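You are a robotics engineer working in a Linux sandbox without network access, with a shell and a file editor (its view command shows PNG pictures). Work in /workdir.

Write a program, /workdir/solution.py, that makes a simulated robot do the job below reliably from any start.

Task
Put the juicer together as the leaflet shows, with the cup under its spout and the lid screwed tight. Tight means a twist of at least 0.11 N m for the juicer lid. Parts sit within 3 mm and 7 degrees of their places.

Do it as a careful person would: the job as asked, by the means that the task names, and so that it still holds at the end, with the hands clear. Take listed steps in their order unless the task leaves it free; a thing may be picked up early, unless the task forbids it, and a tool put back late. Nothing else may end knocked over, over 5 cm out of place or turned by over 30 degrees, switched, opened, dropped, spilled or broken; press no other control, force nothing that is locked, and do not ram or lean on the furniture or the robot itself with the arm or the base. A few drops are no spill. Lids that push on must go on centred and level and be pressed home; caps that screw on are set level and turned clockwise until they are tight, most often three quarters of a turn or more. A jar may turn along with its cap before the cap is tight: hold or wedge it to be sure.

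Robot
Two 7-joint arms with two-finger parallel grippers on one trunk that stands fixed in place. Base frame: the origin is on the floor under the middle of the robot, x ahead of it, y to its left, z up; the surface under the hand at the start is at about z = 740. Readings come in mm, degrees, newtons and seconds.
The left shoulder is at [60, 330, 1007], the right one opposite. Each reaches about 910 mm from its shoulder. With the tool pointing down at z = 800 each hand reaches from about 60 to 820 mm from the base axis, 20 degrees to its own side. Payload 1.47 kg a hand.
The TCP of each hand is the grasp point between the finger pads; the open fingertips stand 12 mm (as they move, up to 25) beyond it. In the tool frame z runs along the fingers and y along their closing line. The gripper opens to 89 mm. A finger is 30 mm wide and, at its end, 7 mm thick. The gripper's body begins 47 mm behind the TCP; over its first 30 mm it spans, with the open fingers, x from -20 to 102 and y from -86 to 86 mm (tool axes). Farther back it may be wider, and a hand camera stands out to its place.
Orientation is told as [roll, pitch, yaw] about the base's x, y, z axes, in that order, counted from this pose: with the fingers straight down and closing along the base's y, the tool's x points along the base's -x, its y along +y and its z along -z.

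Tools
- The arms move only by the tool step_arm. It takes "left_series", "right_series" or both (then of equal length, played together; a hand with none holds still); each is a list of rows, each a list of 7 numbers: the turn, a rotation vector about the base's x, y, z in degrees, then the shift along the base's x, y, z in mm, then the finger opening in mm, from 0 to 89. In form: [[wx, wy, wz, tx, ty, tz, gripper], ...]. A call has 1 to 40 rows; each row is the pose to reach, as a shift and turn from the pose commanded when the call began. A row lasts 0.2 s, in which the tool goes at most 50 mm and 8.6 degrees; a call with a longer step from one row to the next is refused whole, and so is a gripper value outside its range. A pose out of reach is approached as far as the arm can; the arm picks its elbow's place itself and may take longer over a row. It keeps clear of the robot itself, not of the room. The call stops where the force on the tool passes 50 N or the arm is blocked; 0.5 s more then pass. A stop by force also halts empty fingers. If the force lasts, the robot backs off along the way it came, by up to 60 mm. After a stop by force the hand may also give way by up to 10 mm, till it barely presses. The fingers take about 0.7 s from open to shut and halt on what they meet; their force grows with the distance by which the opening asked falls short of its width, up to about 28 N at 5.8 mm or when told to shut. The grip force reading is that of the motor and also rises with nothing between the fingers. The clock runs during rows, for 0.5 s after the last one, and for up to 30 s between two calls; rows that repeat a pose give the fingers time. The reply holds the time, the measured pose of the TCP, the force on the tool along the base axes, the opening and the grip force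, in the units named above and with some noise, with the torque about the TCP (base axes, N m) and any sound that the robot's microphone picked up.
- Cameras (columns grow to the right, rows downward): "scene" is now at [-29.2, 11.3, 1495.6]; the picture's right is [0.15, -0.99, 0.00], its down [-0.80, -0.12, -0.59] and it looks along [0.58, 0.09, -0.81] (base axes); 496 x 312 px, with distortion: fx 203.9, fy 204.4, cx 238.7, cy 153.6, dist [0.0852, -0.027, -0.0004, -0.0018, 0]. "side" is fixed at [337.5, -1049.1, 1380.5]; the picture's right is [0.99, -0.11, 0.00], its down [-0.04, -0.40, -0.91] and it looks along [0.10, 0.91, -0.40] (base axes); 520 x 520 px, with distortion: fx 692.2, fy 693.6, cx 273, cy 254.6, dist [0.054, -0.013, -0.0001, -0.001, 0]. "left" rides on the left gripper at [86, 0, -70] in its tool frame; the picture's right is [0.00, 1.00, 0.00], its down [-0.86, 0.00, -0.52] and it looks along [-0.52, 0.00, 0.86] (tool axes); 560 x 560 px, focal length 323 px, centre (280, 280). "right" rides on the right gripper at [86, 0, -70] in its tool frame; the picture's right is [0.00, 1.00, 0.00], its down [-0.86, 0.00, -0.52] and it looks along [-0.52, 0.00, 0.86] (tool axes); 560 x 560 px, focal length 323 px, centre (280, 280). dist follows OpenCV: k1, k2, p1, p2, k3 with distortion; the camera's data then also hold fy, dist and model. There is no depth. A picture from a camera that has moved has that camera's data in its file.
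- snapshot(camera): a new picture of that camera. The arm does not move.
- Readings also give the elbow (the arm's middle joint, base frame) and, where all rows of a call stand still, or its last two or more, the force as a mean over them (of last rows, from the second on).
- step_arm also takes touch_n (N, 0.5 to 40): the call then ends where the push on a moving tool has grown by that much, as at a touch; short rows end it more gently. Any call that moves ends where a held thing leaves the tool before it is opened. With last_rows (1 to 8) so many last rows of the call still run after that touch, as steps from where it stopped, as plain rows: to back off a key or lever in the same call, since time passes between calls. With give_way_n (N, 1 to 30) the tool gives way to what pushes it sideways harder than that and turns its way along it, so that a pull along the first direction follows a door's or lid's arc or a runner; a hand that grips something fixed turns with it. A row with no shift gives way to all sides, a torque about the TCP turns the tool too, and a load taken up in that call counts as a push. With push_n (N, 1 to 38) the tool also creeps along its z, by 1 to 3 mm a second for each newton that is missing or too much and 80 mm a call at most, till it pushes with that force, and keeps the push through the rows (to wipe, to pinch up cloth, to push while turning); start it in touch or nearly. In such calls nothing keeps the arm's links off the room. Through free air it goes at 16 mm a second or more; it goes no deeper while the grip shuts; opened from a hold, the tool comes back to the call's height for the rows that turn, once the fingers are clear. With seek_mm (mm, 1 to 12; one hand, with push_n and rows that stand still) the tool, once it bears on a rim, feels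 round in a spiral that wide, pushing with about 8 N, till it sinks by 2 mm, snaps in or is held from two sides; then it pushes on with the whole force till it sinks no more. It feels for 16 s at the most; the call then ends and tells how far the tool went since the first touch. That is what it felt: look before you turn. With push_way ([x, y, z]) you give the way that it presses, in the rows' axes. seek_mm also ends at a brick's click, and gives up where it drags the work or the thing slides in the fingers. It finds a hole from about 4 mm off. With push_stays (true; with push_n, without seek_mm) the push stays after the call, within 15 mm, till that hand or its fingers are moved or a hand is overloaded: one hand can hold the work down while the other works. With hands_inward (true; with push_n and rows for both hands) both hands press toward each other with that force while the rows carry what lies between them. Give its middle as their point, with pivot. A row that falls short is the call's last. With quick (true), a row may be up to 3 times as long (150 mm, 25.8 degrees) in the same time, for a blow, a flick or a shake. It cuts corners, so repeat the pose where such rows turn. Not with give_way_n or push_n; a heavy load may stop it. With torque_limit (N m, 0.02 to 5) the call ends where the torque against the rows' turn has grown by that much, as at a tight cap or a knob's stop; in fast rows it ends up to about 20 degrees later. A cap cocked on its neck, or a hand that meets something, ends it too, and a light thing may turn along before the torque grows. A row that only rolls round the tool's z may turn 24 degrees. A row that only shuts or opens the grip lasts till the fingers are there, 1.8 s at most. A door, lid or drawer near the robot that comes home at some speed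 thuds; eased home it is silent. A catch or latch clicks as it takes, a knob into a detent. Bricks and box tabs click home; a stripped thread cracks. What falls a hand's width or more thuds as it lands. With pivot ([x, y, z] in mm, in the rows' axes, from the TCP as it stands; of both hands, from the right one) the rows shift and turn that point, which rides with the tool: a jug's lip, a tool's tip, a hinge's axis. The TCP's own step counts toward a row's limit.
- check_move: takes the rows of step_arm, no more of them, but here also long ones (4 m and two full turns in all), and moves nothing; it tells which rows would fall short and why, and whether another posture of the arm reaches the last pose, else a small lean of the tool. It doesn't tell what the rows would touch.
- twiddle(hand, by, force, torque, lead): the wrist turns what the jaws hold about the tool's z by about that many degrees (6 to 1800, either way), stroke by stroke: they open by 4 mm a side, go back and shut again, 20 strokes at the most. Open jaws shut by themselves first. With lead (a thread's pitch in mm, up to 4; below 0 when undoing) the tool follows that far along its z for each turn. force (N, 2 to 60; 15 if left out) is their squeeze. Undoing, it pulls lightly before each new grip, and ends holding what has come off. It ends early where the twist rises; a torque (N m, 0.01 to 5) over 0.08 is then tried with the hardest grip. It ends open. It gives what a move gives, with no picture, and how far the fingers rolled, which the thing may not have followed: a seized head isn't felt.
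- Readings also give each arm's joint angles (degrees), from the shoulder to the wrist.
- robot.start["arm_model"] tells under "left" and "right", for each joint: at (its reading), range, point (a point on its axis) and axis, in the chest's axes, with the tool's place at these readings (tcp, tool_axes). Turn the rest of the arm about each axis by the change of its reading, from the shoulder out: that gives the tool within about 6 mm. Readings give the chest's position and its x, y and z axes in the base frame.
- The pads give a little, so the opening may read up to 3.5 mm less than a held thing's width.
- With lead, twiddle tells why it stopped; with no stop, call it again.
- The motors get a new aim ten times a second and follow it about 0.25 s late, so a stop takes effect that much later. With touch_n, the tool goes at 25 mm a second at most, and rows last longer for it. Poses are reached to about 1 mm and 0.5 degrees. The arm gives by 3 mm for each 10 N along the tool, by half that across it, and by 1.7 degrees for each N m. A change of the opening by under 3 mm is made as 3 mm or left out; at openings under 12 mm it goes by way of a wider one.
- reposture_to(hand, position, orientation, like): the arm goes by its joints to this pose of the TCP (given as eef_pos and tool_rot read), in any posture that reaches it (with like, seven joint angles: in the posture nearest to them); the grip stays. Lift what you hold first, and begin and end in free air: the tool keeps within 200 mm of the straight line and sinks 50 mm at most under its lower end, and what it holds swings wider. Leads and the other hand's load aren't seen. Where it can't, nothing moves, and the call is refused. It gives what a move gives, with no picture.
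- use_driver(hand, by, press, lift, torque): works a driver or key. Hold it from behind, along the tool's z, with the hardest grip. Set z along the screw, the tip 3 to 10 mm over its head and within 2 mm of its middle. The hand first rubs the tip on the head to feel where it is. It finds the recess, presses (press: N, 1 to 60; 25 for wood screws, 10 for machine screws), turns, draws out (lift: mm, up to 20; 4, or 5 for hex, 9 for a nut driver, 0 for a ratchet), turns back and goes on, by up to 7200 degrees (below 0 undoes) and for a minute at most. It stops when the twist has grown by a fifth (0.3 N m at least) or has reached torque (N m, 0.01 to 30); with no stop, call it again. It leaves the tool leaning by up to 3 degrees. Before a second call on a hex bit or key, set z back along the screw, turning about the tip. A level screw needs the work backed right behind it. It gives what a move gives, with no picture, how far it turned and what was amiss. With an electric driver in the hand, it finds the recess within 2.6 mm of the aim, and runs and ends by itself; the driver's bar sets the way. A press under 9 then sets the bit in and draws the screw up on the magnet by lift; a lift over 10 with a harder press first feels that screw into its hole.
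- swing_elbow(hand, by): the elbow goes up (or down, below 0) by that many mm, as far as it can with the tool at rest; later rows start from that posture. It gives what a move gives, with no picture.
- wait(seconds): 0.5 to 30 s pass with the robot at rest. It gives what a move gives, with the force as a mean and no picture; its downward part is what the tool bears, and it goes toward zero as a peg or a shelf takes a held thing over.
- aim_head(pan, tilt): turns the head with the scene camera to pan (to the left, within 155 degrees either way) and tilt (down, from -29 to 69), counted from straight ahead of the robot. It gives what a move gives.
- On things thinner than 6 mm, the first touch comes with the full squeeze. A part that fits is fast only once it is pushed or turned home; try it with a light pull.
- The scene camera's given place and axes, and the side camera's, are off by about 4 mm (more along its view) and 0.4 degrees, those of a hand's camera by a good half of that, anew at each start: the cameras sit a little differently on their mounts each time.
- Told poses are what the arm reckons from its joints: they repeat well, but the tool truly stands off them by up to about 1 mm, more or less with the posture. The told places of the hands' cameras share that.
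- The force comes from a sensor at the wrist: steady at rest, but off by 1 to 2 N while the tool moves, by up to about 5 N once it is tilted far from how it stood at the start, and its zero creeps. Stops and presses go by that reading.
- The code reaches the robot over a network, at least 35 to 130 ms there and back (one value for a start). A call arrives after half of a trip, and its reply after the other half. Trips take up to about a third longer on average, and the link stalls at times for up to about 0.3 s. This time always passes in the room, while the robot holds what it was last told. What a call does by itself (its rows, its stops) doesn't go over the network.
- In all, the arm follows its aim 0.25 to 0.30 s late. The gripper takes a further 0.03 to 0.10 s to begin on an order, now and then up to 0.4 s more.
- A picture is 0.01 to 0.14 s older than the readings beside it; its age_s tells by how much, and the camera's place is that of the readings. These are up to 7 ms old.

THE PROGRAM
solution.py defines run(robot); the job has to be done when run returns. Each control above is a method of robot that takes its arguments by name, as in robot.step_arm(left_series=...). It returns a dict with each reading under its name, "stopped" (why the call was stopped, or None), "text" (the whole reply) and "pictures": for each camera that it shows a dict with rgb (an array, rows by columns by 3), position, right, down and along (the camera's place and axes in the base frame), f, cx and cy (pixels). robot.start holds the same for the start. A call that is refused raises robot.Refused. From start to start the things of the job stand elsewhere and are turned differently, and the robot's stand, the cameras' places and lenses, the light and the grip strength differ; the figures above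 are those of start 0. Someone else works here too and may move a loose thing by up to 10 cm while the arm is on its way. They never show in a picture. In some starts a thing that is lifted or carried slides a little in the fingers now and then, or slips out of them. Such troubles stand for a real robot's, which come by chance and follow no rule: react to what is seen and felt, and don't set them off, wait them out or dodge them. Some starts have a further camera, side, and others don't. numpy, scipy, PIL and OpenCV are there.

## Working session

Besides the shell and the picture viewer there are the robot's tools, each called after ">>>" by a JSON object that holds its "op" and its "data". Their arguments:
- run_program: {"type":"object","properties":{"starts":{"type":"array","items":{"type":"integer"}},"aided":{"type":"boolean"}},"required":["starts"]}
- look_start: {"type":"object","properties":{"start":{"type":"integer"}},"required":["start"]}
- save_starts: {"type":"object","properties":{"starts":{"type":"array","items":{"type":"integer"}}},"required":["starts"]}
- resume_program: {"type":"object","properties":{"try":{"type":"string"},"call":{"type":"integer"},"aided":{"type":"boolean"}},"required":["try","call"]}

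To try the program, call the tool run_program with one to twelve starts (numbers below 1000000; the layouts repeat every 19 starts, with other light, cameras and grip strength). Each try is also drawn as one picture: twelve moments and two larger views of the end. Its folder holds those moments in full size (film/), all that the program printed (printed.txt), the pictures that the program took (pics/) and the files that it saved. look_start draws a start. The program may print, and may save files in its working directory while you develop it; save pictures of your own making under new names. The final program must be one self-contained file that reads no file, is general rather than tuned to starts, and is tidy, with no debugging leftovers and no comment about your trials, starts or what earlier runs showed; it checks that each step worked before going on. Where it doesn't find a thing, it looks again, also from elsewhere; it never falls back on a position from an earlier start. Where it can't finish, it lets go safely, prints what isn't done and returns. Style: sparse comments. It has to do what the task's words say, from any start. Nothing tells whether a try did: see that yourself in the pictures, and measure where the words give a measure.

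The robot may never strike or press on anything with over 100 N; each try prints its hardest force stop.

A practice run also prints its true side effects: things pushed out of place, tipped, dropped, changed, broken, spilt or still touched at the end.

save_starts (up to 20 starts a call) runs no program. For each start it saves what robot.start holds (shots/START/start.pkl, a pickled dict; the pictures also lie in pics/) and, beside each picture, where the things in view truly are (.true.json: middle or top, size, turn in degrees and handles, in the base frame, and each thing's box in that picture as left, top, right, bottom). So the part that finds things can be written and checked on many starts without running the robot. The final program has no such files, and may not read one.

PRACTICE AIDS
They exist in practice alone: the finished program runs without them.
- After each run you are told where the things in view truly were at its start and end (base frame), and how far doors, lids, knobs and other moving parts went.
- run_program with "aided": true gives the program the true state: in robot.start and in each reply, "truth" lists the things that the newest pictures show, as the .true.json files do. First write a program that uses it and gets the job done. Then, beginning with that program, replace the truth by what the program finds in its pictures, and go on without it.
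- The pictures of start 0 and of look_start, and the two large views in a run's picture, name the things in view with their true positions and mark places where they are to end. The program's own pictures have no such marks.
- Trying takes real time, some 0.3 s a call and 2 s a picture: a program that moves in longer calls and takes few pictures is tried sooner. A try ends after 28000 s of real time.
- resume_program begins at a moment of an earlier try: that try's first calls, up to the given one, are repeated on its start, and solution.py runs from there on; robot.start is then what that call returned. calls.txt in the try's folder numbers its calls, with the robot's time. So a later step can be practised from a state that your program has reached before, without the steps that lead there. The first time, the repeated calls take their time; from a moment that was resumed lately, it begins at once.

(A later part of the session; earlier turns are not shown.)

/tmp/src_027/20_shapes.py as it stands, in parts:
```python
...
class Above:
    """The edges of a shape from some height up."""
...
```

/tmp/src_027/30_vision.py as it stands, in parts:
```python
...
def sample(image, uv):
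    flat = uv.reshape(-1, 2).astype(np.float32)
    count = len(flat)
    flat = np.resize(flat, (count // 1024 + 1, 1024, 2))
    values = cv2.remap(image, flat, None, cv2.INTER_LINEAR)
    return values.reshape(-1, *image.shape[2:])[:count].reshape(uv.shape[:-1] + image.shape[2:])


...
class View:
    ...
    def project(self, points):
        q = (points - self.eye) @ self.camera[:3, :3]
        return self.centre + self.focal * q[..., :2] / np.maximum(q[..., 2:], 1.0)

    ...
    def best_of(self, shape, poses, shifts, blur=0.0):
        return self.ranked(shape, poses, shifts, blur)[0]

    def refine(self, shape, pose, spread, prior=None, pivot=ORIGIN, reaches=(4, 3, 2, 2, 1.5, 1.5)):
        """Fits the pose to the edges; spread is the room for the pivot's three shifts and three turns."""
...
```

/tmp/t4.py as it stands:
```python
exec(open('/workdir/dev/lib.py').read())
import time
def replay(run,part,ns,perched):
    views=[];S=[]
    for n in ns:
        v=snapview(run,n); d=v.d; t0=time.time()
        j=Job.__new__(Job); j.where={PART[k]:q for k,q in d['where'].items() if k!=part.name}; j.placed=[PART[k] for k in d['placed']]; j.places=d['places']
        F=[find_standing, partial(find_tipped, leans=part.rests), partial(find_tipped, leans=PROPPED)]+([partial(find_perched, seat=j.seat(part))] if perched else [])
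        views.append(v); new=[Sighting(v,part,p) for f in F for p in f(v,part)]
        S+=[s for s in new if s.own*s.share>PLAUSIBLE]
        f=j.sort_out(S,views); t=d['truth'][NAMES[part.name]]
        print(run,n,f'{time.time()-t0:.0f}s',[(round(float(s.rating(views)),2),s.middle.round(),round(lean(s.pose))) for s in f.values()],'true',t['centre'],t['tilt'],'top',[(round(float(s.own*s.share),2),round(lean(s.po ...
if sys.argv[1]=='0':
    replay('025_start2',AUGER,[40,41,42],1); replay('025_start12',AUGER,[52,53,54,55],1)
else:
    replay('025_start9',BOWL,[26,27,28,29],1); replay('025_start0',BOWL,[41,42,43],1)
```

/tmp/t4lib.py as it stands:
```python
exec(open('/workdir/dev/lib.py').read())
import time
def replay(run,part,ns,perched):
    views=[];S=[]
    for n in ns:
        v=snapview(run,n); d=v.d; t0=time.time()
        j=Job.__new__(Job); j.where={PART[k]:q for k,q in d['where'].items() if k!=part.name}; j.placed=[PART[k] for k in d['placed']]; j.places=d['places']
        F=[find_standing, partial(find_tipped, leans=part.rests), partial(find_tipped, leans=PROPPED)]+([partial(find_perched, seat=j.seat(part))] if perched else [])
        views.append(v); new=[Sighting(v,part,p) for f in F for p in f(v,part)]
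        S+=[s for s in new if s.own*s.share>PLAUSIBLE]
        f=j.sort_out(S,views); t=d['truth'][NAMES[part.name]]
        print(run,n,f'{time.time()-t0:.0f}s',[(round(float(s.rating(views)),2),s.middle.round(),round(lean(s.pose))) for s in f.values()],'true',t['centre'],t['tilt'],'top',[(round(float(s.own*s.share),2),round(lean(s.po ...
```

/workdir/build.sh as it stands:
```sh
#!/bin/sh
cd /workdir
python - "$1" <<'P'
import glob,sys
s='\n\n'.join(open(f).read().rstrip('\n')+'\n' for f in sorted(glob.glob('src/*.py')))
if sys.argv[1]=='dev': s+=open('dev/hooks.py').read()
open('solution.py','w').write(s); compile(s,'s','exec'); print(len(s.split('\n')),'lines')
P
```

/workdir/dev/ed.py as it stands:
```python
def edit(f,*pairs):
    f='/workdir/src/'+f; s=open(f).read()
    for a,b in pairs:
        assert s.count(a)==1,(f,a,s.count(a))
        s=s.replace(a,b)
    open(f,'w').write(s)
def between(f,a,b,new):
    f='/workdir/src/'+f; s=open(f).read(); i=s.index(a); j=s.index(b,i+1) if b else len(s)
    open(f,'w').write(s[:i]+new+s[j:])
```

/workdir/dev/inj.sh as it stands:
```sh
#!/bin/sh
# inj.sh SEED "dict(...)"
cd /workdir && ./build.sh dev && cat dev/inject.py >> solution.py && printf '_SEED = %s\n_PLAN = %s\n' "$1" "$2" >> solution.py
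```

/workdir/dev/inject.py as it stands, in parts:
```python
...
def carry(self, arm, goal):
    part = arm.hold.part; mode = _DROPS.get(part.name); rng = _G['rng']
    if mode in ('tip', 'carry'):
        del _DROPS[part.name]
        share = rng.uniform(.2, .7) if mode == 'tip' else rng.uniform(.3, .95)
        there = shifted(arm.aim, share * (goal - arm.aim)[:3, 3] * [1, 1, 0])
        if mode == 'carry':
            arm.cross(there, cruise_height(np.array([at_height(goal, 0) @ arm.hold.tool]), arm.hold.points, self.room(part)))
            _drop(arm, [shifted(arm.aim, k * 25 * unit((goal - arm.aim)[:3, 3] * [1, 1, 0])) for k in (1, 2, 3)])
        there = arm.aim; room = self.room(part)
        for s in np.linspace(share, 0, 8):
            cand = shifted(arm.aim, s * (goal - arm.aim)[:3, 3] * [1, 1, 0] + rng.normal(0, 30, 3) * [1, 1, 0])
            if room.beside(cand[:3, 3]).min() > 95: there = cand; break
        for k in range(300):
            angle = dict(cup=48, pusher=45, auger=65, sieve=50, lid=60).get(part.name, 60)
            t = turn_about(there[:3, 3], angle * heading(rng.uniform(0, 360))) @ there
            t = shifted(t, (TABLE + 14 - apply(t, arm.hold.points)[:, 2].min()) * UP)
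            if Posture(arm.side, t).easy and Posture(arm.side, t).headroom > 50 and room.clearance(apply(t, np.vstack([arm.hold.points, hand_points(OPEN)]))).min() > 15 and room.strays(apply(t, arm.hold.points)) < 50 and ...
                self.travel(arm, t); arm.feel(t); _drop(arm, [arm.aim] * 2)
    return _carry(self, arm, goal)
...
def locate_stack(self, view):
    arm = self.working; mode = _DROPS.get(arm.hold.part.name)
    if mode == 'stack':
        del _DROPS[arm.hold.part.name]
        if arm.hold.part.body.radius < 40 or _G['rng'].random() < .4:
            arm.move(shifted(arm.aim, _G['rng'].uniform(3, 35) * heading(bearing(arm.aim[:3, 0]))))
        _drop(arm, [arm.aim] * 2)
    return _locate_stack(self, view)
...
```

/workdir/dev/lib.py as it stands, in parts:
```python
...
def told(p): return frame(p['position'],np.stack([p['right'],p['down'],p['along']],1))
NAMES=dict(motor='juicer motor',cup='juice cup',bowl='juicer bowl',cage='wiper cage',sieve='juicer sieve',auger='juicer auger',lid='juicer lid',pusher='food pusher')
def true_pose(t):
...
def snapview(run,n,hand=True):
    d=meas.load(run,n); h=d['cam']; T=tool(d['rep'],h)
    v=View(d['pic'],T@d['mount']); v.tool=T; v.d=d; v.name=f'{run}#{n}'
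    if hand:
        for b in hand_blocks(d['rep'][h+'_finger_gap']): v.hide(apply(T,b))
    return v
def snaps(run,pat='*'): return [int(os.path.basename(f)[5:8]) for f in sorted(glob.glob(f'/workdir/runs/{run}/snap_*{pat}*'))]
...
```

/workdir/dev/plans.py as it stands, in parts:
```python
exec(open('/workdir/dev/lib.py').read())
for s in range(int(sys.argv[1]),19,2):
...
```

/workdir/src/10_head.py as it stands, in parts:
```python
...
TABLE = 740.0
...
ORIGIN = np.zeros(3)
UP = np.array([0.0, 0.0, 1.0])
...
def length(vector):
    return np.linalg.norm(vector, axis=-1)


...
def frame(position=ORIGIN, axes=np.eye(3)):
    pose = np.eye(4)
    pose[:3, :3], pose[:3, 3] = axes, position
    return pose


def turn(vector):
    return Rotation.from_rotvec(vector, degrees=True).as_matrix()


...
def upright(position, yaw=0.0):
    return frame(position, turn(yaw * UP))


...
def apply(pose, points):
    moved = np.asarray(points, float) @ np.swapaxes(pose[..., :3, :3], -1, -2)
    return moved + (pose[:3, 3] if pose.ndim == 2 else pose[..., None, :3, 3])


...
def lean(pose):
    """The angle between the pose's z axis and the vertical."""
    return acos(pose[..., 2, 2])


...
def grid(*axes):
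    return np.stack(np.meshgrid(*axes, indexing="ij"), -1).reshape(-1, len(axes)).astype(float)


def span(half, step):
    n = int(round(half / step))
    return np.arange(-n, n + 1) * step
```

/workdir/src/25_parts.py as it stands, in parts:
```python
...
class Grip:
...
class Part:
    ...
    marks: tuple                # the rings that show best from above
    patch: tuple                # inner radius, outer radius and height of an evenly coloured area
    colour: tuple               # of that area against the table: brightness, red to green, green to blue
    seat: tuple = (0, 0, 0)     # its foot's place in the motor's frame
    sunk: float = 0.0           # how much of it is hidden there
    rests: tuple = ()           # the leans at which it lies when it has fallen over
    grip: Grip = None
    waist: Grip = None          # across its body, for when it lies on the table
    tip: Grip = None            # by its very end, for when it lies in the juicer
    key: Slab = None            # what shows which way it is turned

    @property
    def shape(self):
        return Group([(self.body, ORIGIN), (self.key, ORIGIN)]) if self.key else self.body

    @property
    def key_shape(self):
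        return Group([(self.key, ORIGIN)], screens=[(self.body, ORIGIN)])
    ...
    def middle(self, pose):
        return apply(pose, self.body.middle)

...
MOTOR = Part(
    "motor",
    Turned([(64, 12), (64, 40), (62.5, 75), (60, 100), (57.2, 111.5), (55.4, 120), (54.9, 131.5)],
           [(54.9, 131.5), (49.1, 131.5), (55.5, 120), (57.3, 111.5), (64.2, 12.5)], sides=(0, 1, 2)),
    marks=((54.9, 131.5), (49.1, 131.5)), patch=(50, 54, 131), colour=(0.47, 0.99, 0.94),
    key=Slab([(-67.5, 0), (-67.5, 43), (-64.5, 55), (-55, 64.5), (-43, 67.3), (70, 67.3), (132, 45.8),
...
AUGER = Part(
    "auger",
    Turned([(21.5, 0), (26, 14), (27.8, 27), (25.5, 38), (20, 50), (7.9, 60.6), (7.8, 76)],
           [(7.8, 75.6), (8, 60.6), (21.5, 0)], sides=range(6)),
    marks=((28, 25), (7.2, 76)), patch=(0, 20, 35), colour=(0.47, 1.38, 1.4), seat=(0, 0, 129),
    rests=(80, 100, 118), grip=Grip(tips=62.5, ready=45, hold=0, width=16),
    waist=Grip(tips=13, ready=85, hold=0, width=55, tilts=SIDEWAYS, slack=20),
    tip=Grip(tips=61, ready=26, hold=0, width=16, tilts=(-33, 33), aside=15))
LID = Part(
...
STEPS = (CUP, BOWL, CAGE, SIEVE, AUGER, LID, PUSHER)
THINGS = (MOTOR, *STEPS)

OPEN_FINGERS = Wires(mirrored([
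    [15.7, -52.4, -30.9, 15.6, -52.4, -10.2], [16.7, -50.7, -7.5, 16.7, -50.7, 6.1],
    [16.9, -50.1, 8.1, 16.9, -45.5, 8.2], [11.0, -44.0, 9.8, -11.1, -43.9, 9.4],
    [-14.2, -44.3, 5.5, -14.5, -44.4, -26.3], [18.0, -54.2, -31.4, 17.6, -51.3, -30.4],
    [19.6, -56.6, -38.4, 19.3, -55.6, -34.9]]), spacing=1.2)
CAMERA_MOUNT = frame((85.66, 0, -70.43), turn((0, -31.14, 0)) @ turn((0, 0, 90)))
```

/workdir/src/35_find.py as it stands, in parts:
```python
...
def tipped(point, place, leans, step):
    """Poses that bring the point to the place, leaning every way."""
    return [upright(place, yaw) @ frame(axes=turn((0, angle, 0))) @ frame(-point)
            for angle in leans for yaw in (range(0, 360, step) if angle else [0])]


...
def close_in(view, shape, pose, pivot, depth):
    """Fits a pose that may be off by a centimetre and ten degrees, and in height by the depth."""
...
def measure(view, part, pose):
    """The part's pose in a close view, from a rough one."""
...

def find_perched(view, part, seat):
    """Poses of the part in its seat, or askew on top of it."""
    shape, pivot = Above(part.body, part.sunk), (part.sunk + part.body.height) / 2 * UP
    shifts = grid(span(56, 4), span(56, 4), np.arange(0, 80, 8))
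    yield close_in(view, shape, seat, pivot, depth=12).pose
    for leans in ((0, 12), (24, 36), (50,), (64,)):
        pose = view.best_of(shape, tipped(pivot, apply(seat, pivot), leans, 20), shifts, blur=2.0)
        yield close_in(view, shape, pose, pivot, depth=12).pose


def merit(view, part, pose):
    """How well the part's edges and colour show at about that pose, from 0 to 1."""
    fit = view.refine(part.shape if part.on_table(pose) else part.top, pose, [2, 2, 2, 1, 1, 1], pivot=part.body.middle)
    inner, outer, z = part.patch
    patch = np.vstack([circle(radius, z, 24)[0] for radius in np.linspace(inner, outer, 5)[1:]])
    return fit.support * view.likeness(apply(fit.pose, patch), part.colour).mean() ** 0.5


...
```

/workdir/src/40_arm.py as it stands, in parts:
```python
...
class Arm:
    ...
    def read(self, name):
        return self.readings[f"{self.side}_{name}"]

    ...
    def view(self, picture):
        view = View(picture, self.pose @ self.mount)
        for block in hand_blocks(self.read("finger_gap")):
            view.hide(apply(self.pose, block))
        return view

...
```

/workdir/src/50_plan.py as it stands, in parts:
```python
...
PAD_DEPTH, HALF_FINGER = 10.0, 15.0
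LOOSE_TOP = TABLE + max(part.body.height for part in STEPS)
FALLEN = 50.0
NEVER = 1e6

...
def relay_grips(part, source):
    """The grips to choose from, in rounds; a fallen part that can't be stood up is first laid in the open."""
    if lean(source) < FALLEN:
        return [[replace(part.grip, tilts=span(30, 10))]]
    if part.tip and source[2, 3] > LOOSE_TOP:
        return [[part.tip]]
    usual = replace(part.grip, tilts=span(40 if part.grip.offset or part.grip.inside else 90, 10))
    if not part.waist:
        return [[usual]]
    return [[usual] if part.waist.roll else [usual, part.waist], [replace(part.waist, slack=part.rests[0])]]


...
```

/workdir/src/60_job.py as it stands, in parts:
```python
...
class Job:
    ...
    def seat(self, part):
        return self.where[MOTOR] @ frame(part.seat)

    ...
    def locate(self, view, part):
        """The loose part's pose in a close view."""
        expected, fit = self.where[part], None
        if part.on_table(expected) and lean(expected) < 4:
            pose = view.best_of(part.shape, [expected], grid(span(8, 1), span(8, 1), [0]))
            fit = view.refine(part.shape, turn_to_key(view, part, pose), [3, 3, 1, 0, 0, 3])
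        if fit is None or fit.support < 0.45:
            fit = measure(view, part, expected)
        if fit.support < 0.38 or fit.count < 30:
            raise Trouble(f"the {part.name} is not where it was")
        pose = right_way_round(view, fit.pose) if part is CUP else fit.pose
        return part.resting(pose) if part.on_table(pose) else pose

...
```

```bash
cd /workdir && cat > /tmp/t5.py <<'E'
exec(open('/workdir/dev/lib.py').read())
W=frame((7.5,0,55.7),turn((0,64,0)))@frame(-AUGER.body.middle)
for run in (['025_start2','025_start12'][int(sys.argv[1])],):
    for n in [n for n in snaps(run,'auger') if snapview(run,n).d['truth']['juicer auger']['tilt']==64][:14]:
        v=snapview(run,n); d=v.d; seat=d['where']['motor']@frame(AUGER.seat); c=np.array(d['truth']['juicer auger']['centre'],float)
        if sample(v.free,v.project(c[None]))[0]<1: continue
        p=v.best_of(AUGER.body,[seat@upright(ORIGIN,y)@W for y in range(0,360,5)],grid(span(3,1),span(3,1),[0]),0.7)
        f=v.refine(AUGER.body,p,[1,1,.5,1,1,3],pivot=AUGER.body.middle); m=measure(v,AUGER,f.pose)
        tip=lambda q:apply(q,(0,0,70)).round(1)
        print(run,n,'dist',round(length(v.eye-c)),f'{f.support:.2f}',(AUGER.middle(f.pose)-c).round(1),round(lean(f.pose)),tip(f.pose),f'| {m.support:.2f}',(AUGER.middle(m.pose)-c).round(1),round(lean(m.pose)),tip(m.pose),'seat',(c-seat[:3,3]).round(1))
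E
python /tmp/t5.py 0 >/tmp/o0 & python /tmp/t5.py 1; wait; cat /tmp/o0
```

```text
025_start12 52 dist 288 0.58 [0.6 0.3 0.7] 64 [640.  133.4 938.7] | 0.68 [-0.7 -1.8 -2.1] 77 [638.9 134.8 928.9] seat [ 3.5  1.7 55.1]
025_start12 53 dist 302 0.55 [0.3 1.5 0.7] 64 [640.2 133.9 938.8] | 0.57 [0.3 1.7 1.7] 63 [639.8 134.1 940.3] seat [ 3.5  1.7 55.1]
025_start12 54 dist 364 0.56 [-7.8 -9.4  0.9] 65 [599.3  78.4 938.5] | 0.63 [-11.6 -24.4   8. ] 81 [600.2  59.5 937.2] seat [ 3.5  1.7 55.1]
025_start12 55 dist 346 0.53 [1.3 1.3 0.9] 63 [641.1 133.4 939.3] | 0.69 [ 3.2  5.  -6.7] 62 [642.9 136.6 932.5] seat [ 3.5  1.7 55.1]
025_start12 56 dist 287 0.55 [-0.9  2.6  0.8] 66 [639.7 134.6 938. ] | 0.62 [-1.2  2.   9.4] 71 [640.2 134.8 943.8] seat [ 3.5  1.7 55.1]
025_start12 57 dist 303 0.59 [0.7 0.3 0.8] 64 [639.6 133.9 938.7] | 0.62 [ 0.  -0.2  2.4] 66 [638.9 134.2 939.5] seat [ 3.5  1.7 55.1]
025_start12 58 dist 303 0.53 [0.2 0.7 0.7] 64 [639.  134.5 938.7] | 0.64 [-2.8 -1.5  8.3] 63 [637.3 130.3 946.8] seat [ 3.5  1.7 55.1]
025_start12 59 dist 174 0.39 [-0.6  0.4  0.8] 64 [638.1 134.1 939. ] | 0.61 [ 5.9  2.9 -6.4] 49 [642.8 131.5 938.7] seat [ 3.5  1.7 55.1]
025_start12 60 dist 211 0.54 [1.2 1.5 0.8] 65 [640.3 135.2 938.4] | 0.61 [3.6 3.1 2.6] 65 [642.9 136.6 940.1] seat [ 3.5  1.7 55.1]
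025_start12 61 dist 167 0.46 [-0.6 -0.3  1. ] 64 [638.3 133.1 939.3] | 0.68 [-1.2 -0.5  3. ] 60 [636.5 132.7 943.2] seat [ 3.5  1.7 55.1]
025_start12 62 dist 147 0.52 [0.3 0.6 0.6] 65 [639.  134.6 938.4] | 0.60 [ 2.7  3.2 -3.3] 59 [640.5 135.8 937.4] seat [ 3.5  1.7 55.1]
025_start12 63 dist 162 0.52 [0.6 0.6 0.5] 65 [639.6 134.4 938.3] | 0.63 [ 2.6  1.8 -3.1] 56 [642.5 129.9 938.9] seat [ 3.5  1.7 55.1]
025_start12 64 dist 138 0.40 [0.8 0.3 0.3] 65 [639.4 134.5 938. ] | 0.51 [ 7.4  6.3 -7.7] 53 [643.8 138.  935.4] seat [ 3.5  1.7 55.1]
025_start12 65 dist 302 0.58 [0.8 1.6 0.7] 64 [639.1 135.8 938.7] | 0.66 [-0.8  0.6  5.4] 57 [635.5 134.1 946.9] seat [ 2.5  2.7 55.1]
025_start2 40 dist 318 0.70 [-1.3  0.9 -0.2] 64 [396.5 124.6 938.7] | 0.71 [ 0.4  0.8 -2.6] 63 [397.7 124.8 937. ] seat [ 7.5  0.7 55.8]
025_start2 41 dist 301 0.48 [-4.3  2.2 -0.2] 64 [385.5 137.  938.8] | 0.61 [-4.8  3.3 -3.7] 68 [384.8 139.5 933.3] seat [ 7.5  0.7 55.8]
025_start2 42 dist 293 0.74 [ 0.1 -0.1 -0.2] 64 [397.2 124.8 939. ] | 0.74 [-0.  -0.4 -1.2] 64 [397.2 124.4 937.9] seat [ 7.5  0.7 55.8]
025_start2 43 dist 198 0.69 [-0.5 -0.4 -0. ] 64 [396.6 124.5 939. ] | 0.81 [ 0.6 -0.   2.6] 63 [397.6 124.5 942.3] seat [ 7.5  0.7 55.8]
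025_start2 44 dist 206 0.71 [-0.3 -0.1 -0.1] 64 [396.7 125.2 939. ] | 0.73 [-0.5  0.2 -0.7] 64 [396.5 125.7 938.2] seat [ 7.5  0.7 55.8]
025_start2 45 dist 189 0.65 [-0.6 -0.3 -0.3] 64 [396.2 125.3 938.9] | 0.63 [-0.7 -0.  -0.9] 64 [396.  125.8 938. ] seat [ 7.5  0.7 55.8]
025_start2 46 dist 184 0.79 [-0.7 -0.4  0.1] 64 [396.5 124.3 939.2] | 0.79 [0.2 0.1 2.3] 63 [397.2 124.7 942. ] seat [ 7.5  0.7 55.8]
025_start2 47 dist 179 0.63 [-0.4  0.5  0.2] 64 [397.1 124.7 939.2] | 0.72 [-0.3  0.1  0.9] 63 [396.5 124.9 940.6] seat [ 7.5  0.7 55.8]
025_start2 48 dist 154 0.66 [ 0.2 -1.1 -0. ] 65 [397.2 124.6 938.7] | 0.73 [-0.  -1.4  0.4] 66 [397.2 124.6 938.3] seat [ 7.5  0.7 55.8]
025_start2 49 dist 176 0.79 [-0.8 -0.3 -0. ] 64 [396.4 124.5 939.2] | 0.82 [-0.5 -0.1  0.8] 63 [396.5 124.6 940.3] seat [ 7.5  0.7 55.8]
025_start2 50 dist 147 0.67 [-0.8  0.9 -0.2] 63 [396.6 124.5 939.3] | 0.86 [0.3 0.1 1.7] 63 [397.3 124.7 941.2] seat [ 7.5  0.7 55.8]
025_start2 51 dist 188 0.67 [-0.1 -0.3 -0.1] 64 [396.8 125.4 938.9] | 0.69 [-0.1 -0.3 -0. ] 64 [396.8 125.5 938.8] seat [ 7.5  0.7 55.8]
025_start2 52 dist 181 0.59 [-0.3 -0.9 -0.1] 64 [396.5 124.8 939. ] | 0.73 [ 0.1 -1.5 -0.7] 62 [396.8 123.6 939.2] seat [ 7.5  0.7 55.8]
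025_start2 53 dist 181 0.65 [-0.7  0.7 -0.1] 64 [397.1 124.2 938.9] | 0.79 [-0.3 -0.8 -1.6] 65 [397.2 124.1 937. ] seat [ 7.5  0.7 55.8]
```

```bash
cd /workdir && cat > /tmp/e4.py <<'E'
exec(open('/workdir/dev/ed.py').read())
edit('25_parts.py',
("""    tip: Grip = None            # by its very end, for when it lies in the juicer
""",""),
("""slack=20),
    tip=Grip(tips=61, ready=26, hold=0, width=16, tilts=(-33, 33), aside=15))""","slack=20))"),
("""THINGS = (MOTOR, *STEPS)
""","""THINGS = (MOTOR, *STEPS)
LOOSE_TOP = TABLE + max(part.body.height for part in STEPS)
FALLEN = 50.0

# An auger that falls into the sieve can stay with its foot on the drive and its shaft on the rim.
WEDGED = frame((6, 0, 55.5), turn((0, 64, 0))) @ frame(-AUGER.body.middle)
SHAFT_END = Grip(tips=61, ready=26, hold=0, width=16, tilts=(-33, 33), aside=15)


def is_wedged(part, pose):
    return part is AUGER and lean(pose) > FALLEN and pose[2, 3] > LOOSE_TOP

"""))
edit('50_plan.py',
("""LOOSE_TOP = TABLE + max(part.body.height for part in STEPS)
FALLEN = 50.0
""",""),
("""    if part.tip and source[2, 3] > LOOSE_TOP:
        return [[part.tip]]""","""    if is_wedged(part, source):
        return [[SHAFT_END]]"""))
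between('35_find.py',"def find_perched","def merit",'''def measure_wedged(view, seat):
    poses = [seat @ upright(ORIGIN, yaw) @ WEDGED for yaw in range(0, 360, 5)]
    pose = view.best_of(AUGER.body, poses, grid(span(4, 1), span(4, 1), [0]), blur=0.7)
    return view.refine(AUGER.body, pose, [1, 1, 0.3, 1, 1, 3], pivot=AUGER.body.middle)


def find_perched(view, part, seat):
    """Poses of the part in its seat, or askew on top of it."""
    shape, pivot = Above(part.body, part.sunk), (part.sunk + part.body.height) / 2 * UP
    shifts = grid(span(56, 4), span(56, 4), np.arange(0, 80, 8))
    yield close_in(view, shape, seat, pivot, depth=12).pose
    for leans in ((0, 12), (24, 36)):
        pose = view.best_of(shape, tipped(pivot, apply(seat, pivot), leans, 20), shifts, blur=2.0)
        yield close_in(view, shape, pose, pivot, depth=12).pose
    if part is AUGER:
        yield measure_wedged(view, seat).pose


''')
edit('60_job.py',
("""        if fit is None or fit.support < 0.45:
""","""        if is_wedged(part, expected):
            fit = measure_wedged(view, self.seat(part))
        elif fit is None or fit.support < 0.45:
"""))
E
python /tmp/e4.py; cat /tmp/t4lib.py > /tmp/t4.py; cat >> /tmp/t4.py <<'E'
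replay(*[('025_start2',AUGER,[40,41,42],1),('025_start12',AUGER,[52,53,54,55],1)][int(sys.argv[1])])
E
python /tmp/t4.py 0 >/tmp/o0 & python /tmp/t4.py 1 | sed 's/array//g'; wait; cat /tmp/o0 | sed 's/array//g'; sed -n 95,130p src/25_parts.py
```

```text
025_start12 52 19s [(0.19, ([553., 118., 770.]), 79)] true [617.0, 115.0, 924.0] 64 top [(0.57, 79), (0.5, 67), (0.47, 64)]
025_start12 53 25s [(0.28, ([611., 115., 924.]), 64)] true [617.0, 115.0, 924.0] 64 top [(0.52, 88), (0.5, 90), (0.48, 7)]
025_start12 54 19s [(0.42, ([611., 115., 924.]), 64)] true [617.0, 115.0, 924.0] 64 top [(0.63, 58), (0.57, 101), (0.52, 2)]
025_start12 55 22s [(0.49, ([618., 116., 925.]), 63)] true [617.0, 115.0, 924.0] 64 top [(0.6, 127), (0.6, 74), (0.53, 96)]
025_start2 40 22s [(0.21, ([414., 102., 765.]), 110)] true [371.0, 113.0, 925.0] 64 top [(0.62, 110), (0.59, 111), (0.56, 31)]
025_start2 41 20s [(0.33, ([367., 115., 925.]), 64)] true [371.0, 113.0, 925.0] 64 top [(0.62, 96), (0.6, 121), (0.59, 88)]
025_start2 42 19s [(0.66, ([371., 113., 925.]), 64)] true [371.0, 113.0, 925.0] 64 top [(0.67, 64), (0.51, 70), (0.51, 43)]
AUGER = Part(
    "auger",
    Turned([(21.5, 0), (26, 14), (27.8, 27), (25.5, 38), (20, 50), (7.9, 60.6), (7.8, 76)],
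           [(7.8, 75.6), (8, 60.6), (21.5, 0)], sides=range(6)),
    marks=((28, 25), (7.2, 76)), patch=(0, 20, 35), colour=(0.47, 1.38, 1.4), seat=(0, 0, 129),
    rests=(80, 100, 118), grip=Grip(tips=62.5, ready=45, hold=0, width=16),
    waist=Grip(tips=13, ready=85, hold=0, width=55, tilts=SIDEWAYS, slack=20))
LID = Part(
    "lid",
    Turned([(60.3, 0), (60.5, 12), (24.3, 14), (24.3, 86.6)],
           [(60.3, 0.1), (60.6, 11.5), (24.3, 86.4), (21.9, 86.6), (24.4, 14.2)], sides=(2,)),
    marks=((60.5, 6), (23.5, 86.5)), patch=(28, 58, 12), colour=(0.5, 1.0, 0.93), seat=(0, 0, 194),
    rests=(116,), grip=Grip(tips=55.3, ready=80, hold=0, width=48.8))
PUSHER = Part(
    "pusher",
    Turned([(20.1, 0), (20.1, 65.3), (26.1, 65.4), (26.1, 70.5), (10.9, 73), (10.9, 91)],
           [(20.2, 1), (26.2, 65.4), (26.1, 70.1), (11, 73), (11, 90.3)], sides=(0, 4)),
    marks=((26.1, 68), (11, 90)), patch=(0, 24, 70), colour=(1.5, 1.02, 0.98), seat=(0, 0, 215),
    sunk=62, rests=(85,), grip=Grip(tips=75.5, ready=50, hold=0, width=22, tilts=(0, -10, 10, -20, 20)),
    waist=Grip(tips=18, ready=70, hold=0, width=40, tilts=SIDEWAYS, slack=10))
STEPS = (CUP, BOWL, CAGE, SIEVE, AUGER, LID, PUSHER)
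THINGS = (MOTOR, *STEPS)
LOOSE_TOP = TABLE + max(part.body.height for part in STEPS)
FALLEN = 50.0

# An auger that falls into the sieve can stay with its foot on the drive and its shaft on the rim.
WEDGED = frame((6, 0, 55.5), turn((0, 64, 0))) @ frame(-AUGER.body.middle)
SHAFT_END = Grip(tips=61, ready=26, hold=0, width=16, tilts=(-33, 33), aside=15)


def is_wedged(part, pose):
    return part is AUGER and lean(pose) > FALLEN and pose[2, 3] > LOOSE_TOP


OPEN_FINGERS = Wires(mirrored([
    [15.7, -52.4, -30.9, 15.6, -52.4, -10.2], [16.7, -50.7, -7.5, 16.7, -50.7, 6.1],
```

```bash
cd /workdir && sed -i 's/dict(cup=48, pusher=45,/dict(bowl=70, cup=48, pusher=45,/' dev/inject.py && sed -i 's/uniform(3, 35) \* heading/uniform(8, 32) * heading/' dev/inject.py && dev/inj.sh 5 "dict(bowl=['tip'],auger=['stack'],lid=['stack',None])"
```

```text
1603 lines
```

>>> {"op": "run_program", "data": {"starts": [0,1,2,3,10,12,14,15], "aided": true}}

```text
start 0: the program ran to its end; ended at 853 s after 370 calls; force stops 0; side effects: none; picture: runs/028_start0/film.png
truly, at the start (base frame, mm): juicer motor middle [583.0, 166.0, 816.0], turned 15.0 degrees; juice cup middle [530.0, -259.0, 782.0], turned -52.0 degrees; juicer bowl middle [576.0, 374.0, 782.0], turned -98.0 degrees; wiper cage middle [389.0, 101.0, 768.0], turned -178.0 degrees; juicer sieve middle [640.0, -125.0, 774.0], turned -145.0 degrees; juicer auger middle [363.0, 249.0, 778.0], turned 169.0 degrees; food pusher middle [384.0, -33.0, 786.0], turned -19.0 degrees; juicer lid middle [373.0, -218.0, 783.0], turned -33.0 degrees
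truly, at the end (base frame, mm): juicer motor middle [583.0, 166.0, 816.0], turned 15.0 degrees; juice cup middle [650.0, 185.0, 794.0], turned -137.0 degrees; juicer bowl middle [566.0, 162.0, 902.0], turned 14.0 degrees; wiper cage middle [542.0, 157.0, 893.0], turned -165.0 degrees; juicer sieve middle [543.0, 156.0, 899.0], turned -90.0 degrees; juicer auger middle [543.0, 156.0, 907.0], turned 179.0 degrees; food pusher middle [543.0, 155.0, 1001.0], turned 17.0 degrees; juicer lid middle [543.0, 156.0, 977.0], turned 100.0 degrees; carrying handle middle [395.0, 685.0, 830.0], turned -90.0 degrees; lolly stick middle [445.0, 685.0, 809.0], turned -90.0 degrees; lolly stick middle [505.0, 685.0, 809.0], turned -90.0 degrees; lolly stick middle [565.0, 685.0, 809.0], turned -90.0 degrees
Setback: the bowl was dropped for practice.
Setback: the bowl slipped out of the fingers.
Setback: the auger was dropped for practice.
The juicer is assembled and its lid is tight.
real 1143 cpu 273

start 1: the program ran to its end; ended at 841 s after 366 calls; force stops 0; side effects: none; picture: runs/028_start1/film.png
truly, at the start (base frame, mm): juicer motor middle [566.0, 142.0, 816.0], turned -8.0 degrees; juice cup middle [786.0, -247.0, 782.0], turned 17.0 degrees; juicer bowl middle [609.0, 394.0, 782.0], turned -88.0 degrees; wiper cage middle [461.0, 365.0, 768.0], turned 162.0 degrees; juicer sieve middle [639.0, -142.0, 774.0], turned -96.0 degrees; juicer auger middle [390.0, 148.0, 778.0], turned -159.0 degrees; food pusher middle [495.0, -260.0, 786.0], turned -57.0 degrees; juicer lid middle [379.0, -106.0, 783.0], turned 61.0 degrees
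truly, at the end (base frame, mm): juicer motor middle [566.0, 142.0, 816.0], turned -8.0 degrees; juice cup middle [635.0, 131.0, 794.0], turned 87.0 degrees; juicer bowl middle [548.0, 144.0, 902.0], turned -11.0 degrees; wiper cage middle [524.0, 148.0, 893.0], turned 119.0 degrees; juicer sieve middle [525.0, 148.0, 899.0], turned -59.0 degrees; juicer auger middle [525.0, 148.0, 907.0], turned -160.0 degrees; food pusher middle [525.0, 148.0, 1001.0], turned -24.0 degrees; juicer lid middle [525.0, 149.0, 977.0], turned -179.0 degrees; carrying handle middle [395.0, 685.0, 830.0], turned -90.0 degrees; lolly stick middle [445.0, 685.0, 809.0], turned -90.0 degrees; lolly stick middle [505.0, 685.0, 809.0], turned -90.0 degrees; lolly stick middle [565.0, 685.0, 809.0], turned -90.0 degrees
Setback: the bowl was dropped for practice.
Setback: the bowl slipped out of the fingers.
Setback: the cage is not where it was.
Setback: the auger was dropped for practice.
The juicer is assembled and its lid is tight.
real 1138 cpu 277

start 2: the program ran to its end; ended at 1259 s after 388 calls; force stops 0; side effects: jc lid is still touched; picture: runs/028_start2/film.png
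truly, at the start (base frame, mm): juicer motor middle [390.0, 82.0, 816.0], turned -48.0 degrees; juice cup middle [630.0, -156.0, 782.0], turned -140.0 degrees; juicer bowl middle [482.0, 289.0, 782.0], turned -7.0 degrees; wiper cage middle [309.0, 322.0, 768.0], turned 63.0 degrees; juicer sieve middle [453.0, -123.0, 774.0], turned -88.0 degrees; juicer auger middle [340.0, 440.0, 778.0], turned -86.0 degrees; food pusher middle [387.0, -249.0, 786.0], turned -158.0 degrees; juicer lid middle [308.0, -130.0, 783.0], turned 172.0 degrees
truly, at the end (base frame, mm): juicer motor middle [390.0, 82.0, 816.0], turned -48.0 degrees; juice cup middle [436.0, 31.0, 794.0], turned -106.0 degrees; juicer bowl middle [378.0, 94.0, 902.0], turned -48.0 degrees; wiper cage middle [362.0, 112.0, 893.0], turned 36.0 degrees; juicer sieve middle [361.0, 112.0, 899.0], turned -75.0 degrees; juicer auger middle [363.0, 112.0, 907.0], turned 161.0 degrees; food pusher middle [387.0, -249.0, 786.0], turned -158.0 degrees; juicer lid middle [110.0, 110.0, 781.0], turned -16.0 degrees; carrying handle middle [295.0, 685.0, 830.0], turned -90.0 degrees; lolly stick middle [345.0, 685.0, 809.0], turned -90.0 degrees; lolly stick middle [405.0, 685.0, 809.0], turned -90.0 degrees; lolly stick middle [465.0, 685.0, 809.0], turned -90.0 degrees; lolly stick middle [525.0, 685.0, 809.0], turned -90.0 degrees; stick holder middle [420.0, 685.0, 780.0], turned -90.0 degrees; napkin middle [417.0, -691.0, 757.0], its own corners [[443.0, -604.0, 741.0], [443.0, -728.0, 756.0], [451.0, -843.0, 741.0], [324.0, -628.0, 741.0]], 35% lying open
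Setback: the cup is not where it was.
Setback: the bowl was dropped for practice.
Setback: the bowl slipped out of the fingers.
Setback: the auger was dropped for practice.
Setback: the lid was dropped for practice.
The lid is not to be seen.
Stopped: the lid could not be put in.
Not in place: lid, pusher.
real 1689 cpu 679

start 3: the program ran to its end; ended at 710 s after 298 calls; force stops 0; side effects: none; picture: runs/028_start3/film.png
truly, at the start (base frame, mm): juicer motor middle [534.0, 56.0, 816.0], turned 2.0 degrees; juice cup middle [596.0, -308.0, 782.0], turned 89.0 degrees; juicer bowl middle [544.0, 294.0, 782.0], turned -62.0 degrees; wiper cage middle [326.0, 134.0, 768.0], turned -143.0 degrees; juicer sieve middle [658.0, -157.0, 774.0], turned -72.0 degrees; juicer auger middle [396.0, 384.0, 778.0], turned -170.0 degrees; food pusher middle [443.0, -322.0, 786.0], turned -90.0 degrees; juicer lid middle [425.0, -117.0, 783.0], turned -77.0 degrees
truly, at the end (base frame, mm): juicer motor middle [534.0, 56.0, 816.0], turned 2.0 degrees; juice cup middle [604.0, 59.0, 794.0], turned -30.0 degrees; juicer bowl middle [517.0, 56.0, 902.0], turned 1.0 degrees; wiper cage middle [492.0, 55.0, 893.0], turned -141.0 degrees; juicer sieve middle [493.0, 55.0, 899.0], turned -50.0 degrees; juicer auger middle [498.0, 58.0, 924.0], turned 128.0 degrees; food pusher middle [443.0, -322.0, 786.0], turned -90.0 degrees; juicer lid middle [425.0, -117.0, 783.0], turned -77.0 degrees; carrying handle middle [345.0, 635.0, 830.0], turned -90.0 degrees; lolly stick middle [395.0, 635.0, 809.0], turned -90.0 degrees; lolly stick middle [455.0, 635.0, 809.0], turned -90.0 degrees; lolly stick middle [515.0, 635.0, 809.0], turned -90.0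 degrees; stick holder middle [470.0, 635.0, 780.0], turned -90.0 degrees; lolly stick middle [575.0, 635.0, 809.0], turned -90.0 degrees
Setback: the bowl is not where it was.
Setback: the bowl was dropped for practice.
Setback: the auger was dropped for practice.
Stopped: the auger could not be put in.
Not in place: auger, lid, pusher.
real 896 cpu 237

start 10: the program ran to its end; ended at 905 s after 323 calls; force stops 0; side effects: none; picture: runs/028_start10/film.png
truly, at the start (base frame, mm): juicer motor middle [604.0, 83.0, 816.0], turned -112.0 degrees; juice cup middle [617.0, -264.0, 782.0], turned -42.0 degrees; juicer bowl middle [653.0, 359.0, 782.0], turned 138.0 degrees; wiper cage middle [432.0, 214.0, 768.0], turned -92.0 degrees; juicer sieve middle [583.0, -121.0, 774.0], turned -175.0 degrees; juicer auger middle [491.0, 359.0, 778.0], turned -139.0 degrees; food pusher middle [480.0, -159.0, 786.0], turned -88.0 degrees; juicer lid middle [407.0, -46.0, 783.0], turned -174.0 degrees
truly, at the end (base frame, mm): juicer motor middle [604.0, 83.0, 816.0], turned -112.0 degrees; juice cup middle [578.0, 19.0, 794.0], turned -15.0 degrees; juicer bowl middle [610.0, 98.0, 902.0], turned -111.0 degrees; wiper cage middle [619.0, 120.0, 893.0], turned -95.0 degrees; juicer sieve middle [618.0, 121.0, 899.0], turned -149.0 degrees; juicer auger middle [620.0, 128.0, 925.0], turned 173.0 degrees; food pusher middle [480.0, -159.0, 786.0], turned -88.0 degrees; juicer lid middle [407.0, -46.0, 783.0], turned -174.0 degrees; carrying handle middle [395.0, 685.0, 830.0], turned -90.0 degrees; lolly stick middle [445.0, 685.0, 809.0], turned -90.0 degrees; lolly stick middle [505.0, 685.0, 809.0], turned -90.0 degrees; lolly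 stick middle [565.0, 685.0, 809.0], turned -90.0 degrees
Setback: the bowl was dropped for practice.
Setback: the auger was dropped for practice.
Setback: no hand can bring the auger.
Setback: no hand can bring the auger.
Setback: no hand can bring the auger.
Setback: no hand can bring the auger.
Stopped: the auger could not be put in.
Not in place: auger, lid, pusher.
real 1220 cpu 405

start 12: the program ran to its end; ended at 726 s after 344 calls; force stops 0; side effects: none; picture: runs/028_start12/film.png
truly, at the start (base frame, mm): juicer motor middle [613.0, 71.0, 816.0], turned -90.0 degrees; juice cup middle [476.0, -7.0, 782.0], turned -1.0 degrees; juicer bowl middle [570.0, 315.0, 782.0], turned -136.0 degrees; wiper cage middle [373.0, 378.0, 768.0], turned -55.0 degrees; juicer sieve middle [603.0, -131.0, 774.0], turned 58.0 degrees; juicer auger middle [344.0, 95.0, 778.0], turned 178.0 degrees; food pusher middle [436.0, 170.0, 786.0], turned -10.0 degrees; juicer lid middle [422.0, -157.0, 783.0], turned -88.0 degrees
truly, at the end (base frame, mm): juicer motor middle [613.0, 71.0, 816.0], turned -90.0 degrees; juice cup middle [613.0, 3.0, 794.0], turned -1.0 degrees; juicer bowl middle [612.0, 87.0, 902.0], turned -91.0 degrees; wiper cage middle [614.0, 112.0, 893.0], turned -76.0 degrees; juicer sieve middle [613.0, 111.0, 899.0], turned 98.0 degrees; juicer auger middle [612.0, 112.0, 907.0], turned -165.0 degrees; food pusher middle [612.0, 111.0, 1001.0], turned -10.0 degrees; juicer lid middle [613.0, 111.0, 977.0], turned 10.0 degrees; carrying handle middle [345.0, 685.0, 830.0], turned -90.0 degrees; lolly stick middle [395.0, 685.0, 809.0], turned -90.0 degrees; lolly stick middle [455.0, 685.0, 809.0], turned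 -90.0 degrees; lolly stick middle [515.0, 685.0, 809.0], turned -90.0 degrees; lolly stick middle [575.0, 685.0, 809.0], turned -90.0 degrees; stick holder middle [470.0, 685.0, 780.0], turned -90.0 degrees; napkin middle [467.0, -691.0, 757.0], its own corners [[493.0, -604.0, 741.0], [493.0, -728.0, 756.0], [501.0, -843.0, 741.0], [374.0, -628.0, 741.0]], 35% lying open
Setback: the bowl was dropped for practice.
Setback: the auger was dropped for practice.
The auger sits 6.2 mm and 1 degrees off.
The juicer is assembled and its lid is tight.
real 978 cpu 203

start 14: the program ran to its end; ended at 934 s after 299 calls; force stops 0; side effects: jc lid on the floor; picture: runs/028_start14/film.png
truly, at the start (base frame, mm): juicer motor middle [504.0, 32.0, 816.0], turned 7.0 degrees; juice cup middle [552.0, -321.0, 782.0], turned 22.0 degrees; juicer bowl middle [508.0, 422.0, 782.0], turned 82.0 degrees; wiper cage middle [406.0, 232.0, 768.0], turned 170.0 degrees; juicer sieve middle [631.0, -168.0, 774.0], turned 15.0 degrees; juicer auger middle [671.0, 40.0, 778.0], turned -175.0 degrees; food pusher middle [440.0, -124.0, 786.0], turned -99.0 degrees; juicer lid middle [419.0, -265.0, 783.0], turned 4.0 degrees
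truly, at the end (base frame, mm): juicer motor middle [504.0, 32.0, 816.0], turned 7.0 degrees; juice cup middle [573.0, 40.0, 794.0], turned -92.0 degrees; juicer bowl middle [486.0, 29.0, 902.0], turned 5.0 degrees; wiper cage middle [462.0, 27.0, 893.0], turned 146.0 degrees; juicer sieve middle [462.0, 27.0, 899.0], turned 31.0 degrees; juicer auger middle [463.0, 27.0, 907.0], turned 169.0 degrees; food pusher middle [440.0, -124.0, 786.0], turned -99.0 degrees; juicer lid middle [122.0, -289.0, 41.0], turned -12.0 degrees; carrying handle middle [395.0, 635.0, 830.0], turned -90.0 degrees; lolly stick middle [445.0, 635.0, 809.0], turned -90.0 degrees; lolly stick middle [505.0, 635.0, 809.0], turned -90.0 degrees; lolly stick middle [565.0, 635.0, 809.0], turned -90.0 degrees; stick holder middle [520.0, 635.0, 780.0], turned -90.0 degrees
Setback: the auger was dropped for practice.
Setback: the lid was dropped for practice.
The lid is not to be seen.
Stopped: the lid could not be put in.
Not in place: lid, pusher.
real 1356 cpu 508

start 15: the program ran to its end; ended at 570 s after 293 calls; force stops 0; side effects: none; picture: runs/028_start15/film.png
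truly, at the start (base frame, mm): juicer motor middle [491.0, 9.0, 816.0], turned 102.0 degrees; juice cup middle [563.0, -327.0, 782.0], turned 93.0 degrees; juicer bowl middle [489.0, 265.0, 782.0], turned 128.0 degrees; wiper cage middle [310.0, -22.0, 768.0], turned -161.0 degrees; juicer sieve middle [574.0, -196.0, 774.0], turned -82.0 degrees; juicer auger middle [273.0, 228.0, 778.0], turned -175.0 degrees; food pusher middle [458.0, -225.0, 786.0], turned -138.0 degrees; juicer lid middle [303.0, -251.0, 783.0], turned -4.0 degrees; juicer leaflet middle [779.0, -23.0, 873.0], turned -80.0 degrees
truly, at the end (base frame, mm): juicer motor middle [491.0, 9.0, 816.0], turned 102.0 degrees; juice cup middle [477.0, 78.0, 794.0], turned 84.0 degrees; juicer bowl middle [495.0, -7.0, 902.0], turned 101.0 degrees; wiper cage middle [499.0, -30.0, 893.0], turned -149.0 degrees; juicer sieve middle [499.0, -30.0, 899.0], turned -71.0 degrees; juicer auger middle [499.0, -31.0, 907.0], turned 165.0 degrees; food pusher middle [499.0, -31.0, 1001.0], turned -116.0 degrees; juicer lid middle [499.0, -30.0, 977.0], turned 117.0 degrees; carrying handle middle [295.0, 635.0, 830.0], turned -90.0 degrees; lolly stick middle [345.0, 635.0, 809.0], turned -90.0 degrees; lolly stick middle [405.0, 635.0, 809.0], turned -90.0 degrees; lolly stick middle [465.0, 635.0, 809.0], turned -90.0 degrees; lolly stick middle [525.0, 635.0, 809.0], turned -90.0 degrees; stick holder middle [420.0, 635.0, 780.0], turned -90.0 degrees
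Setback: the auger was dropped for practice.
The juicer is assembled and its lid is tight.
real 617 cpu 99
```

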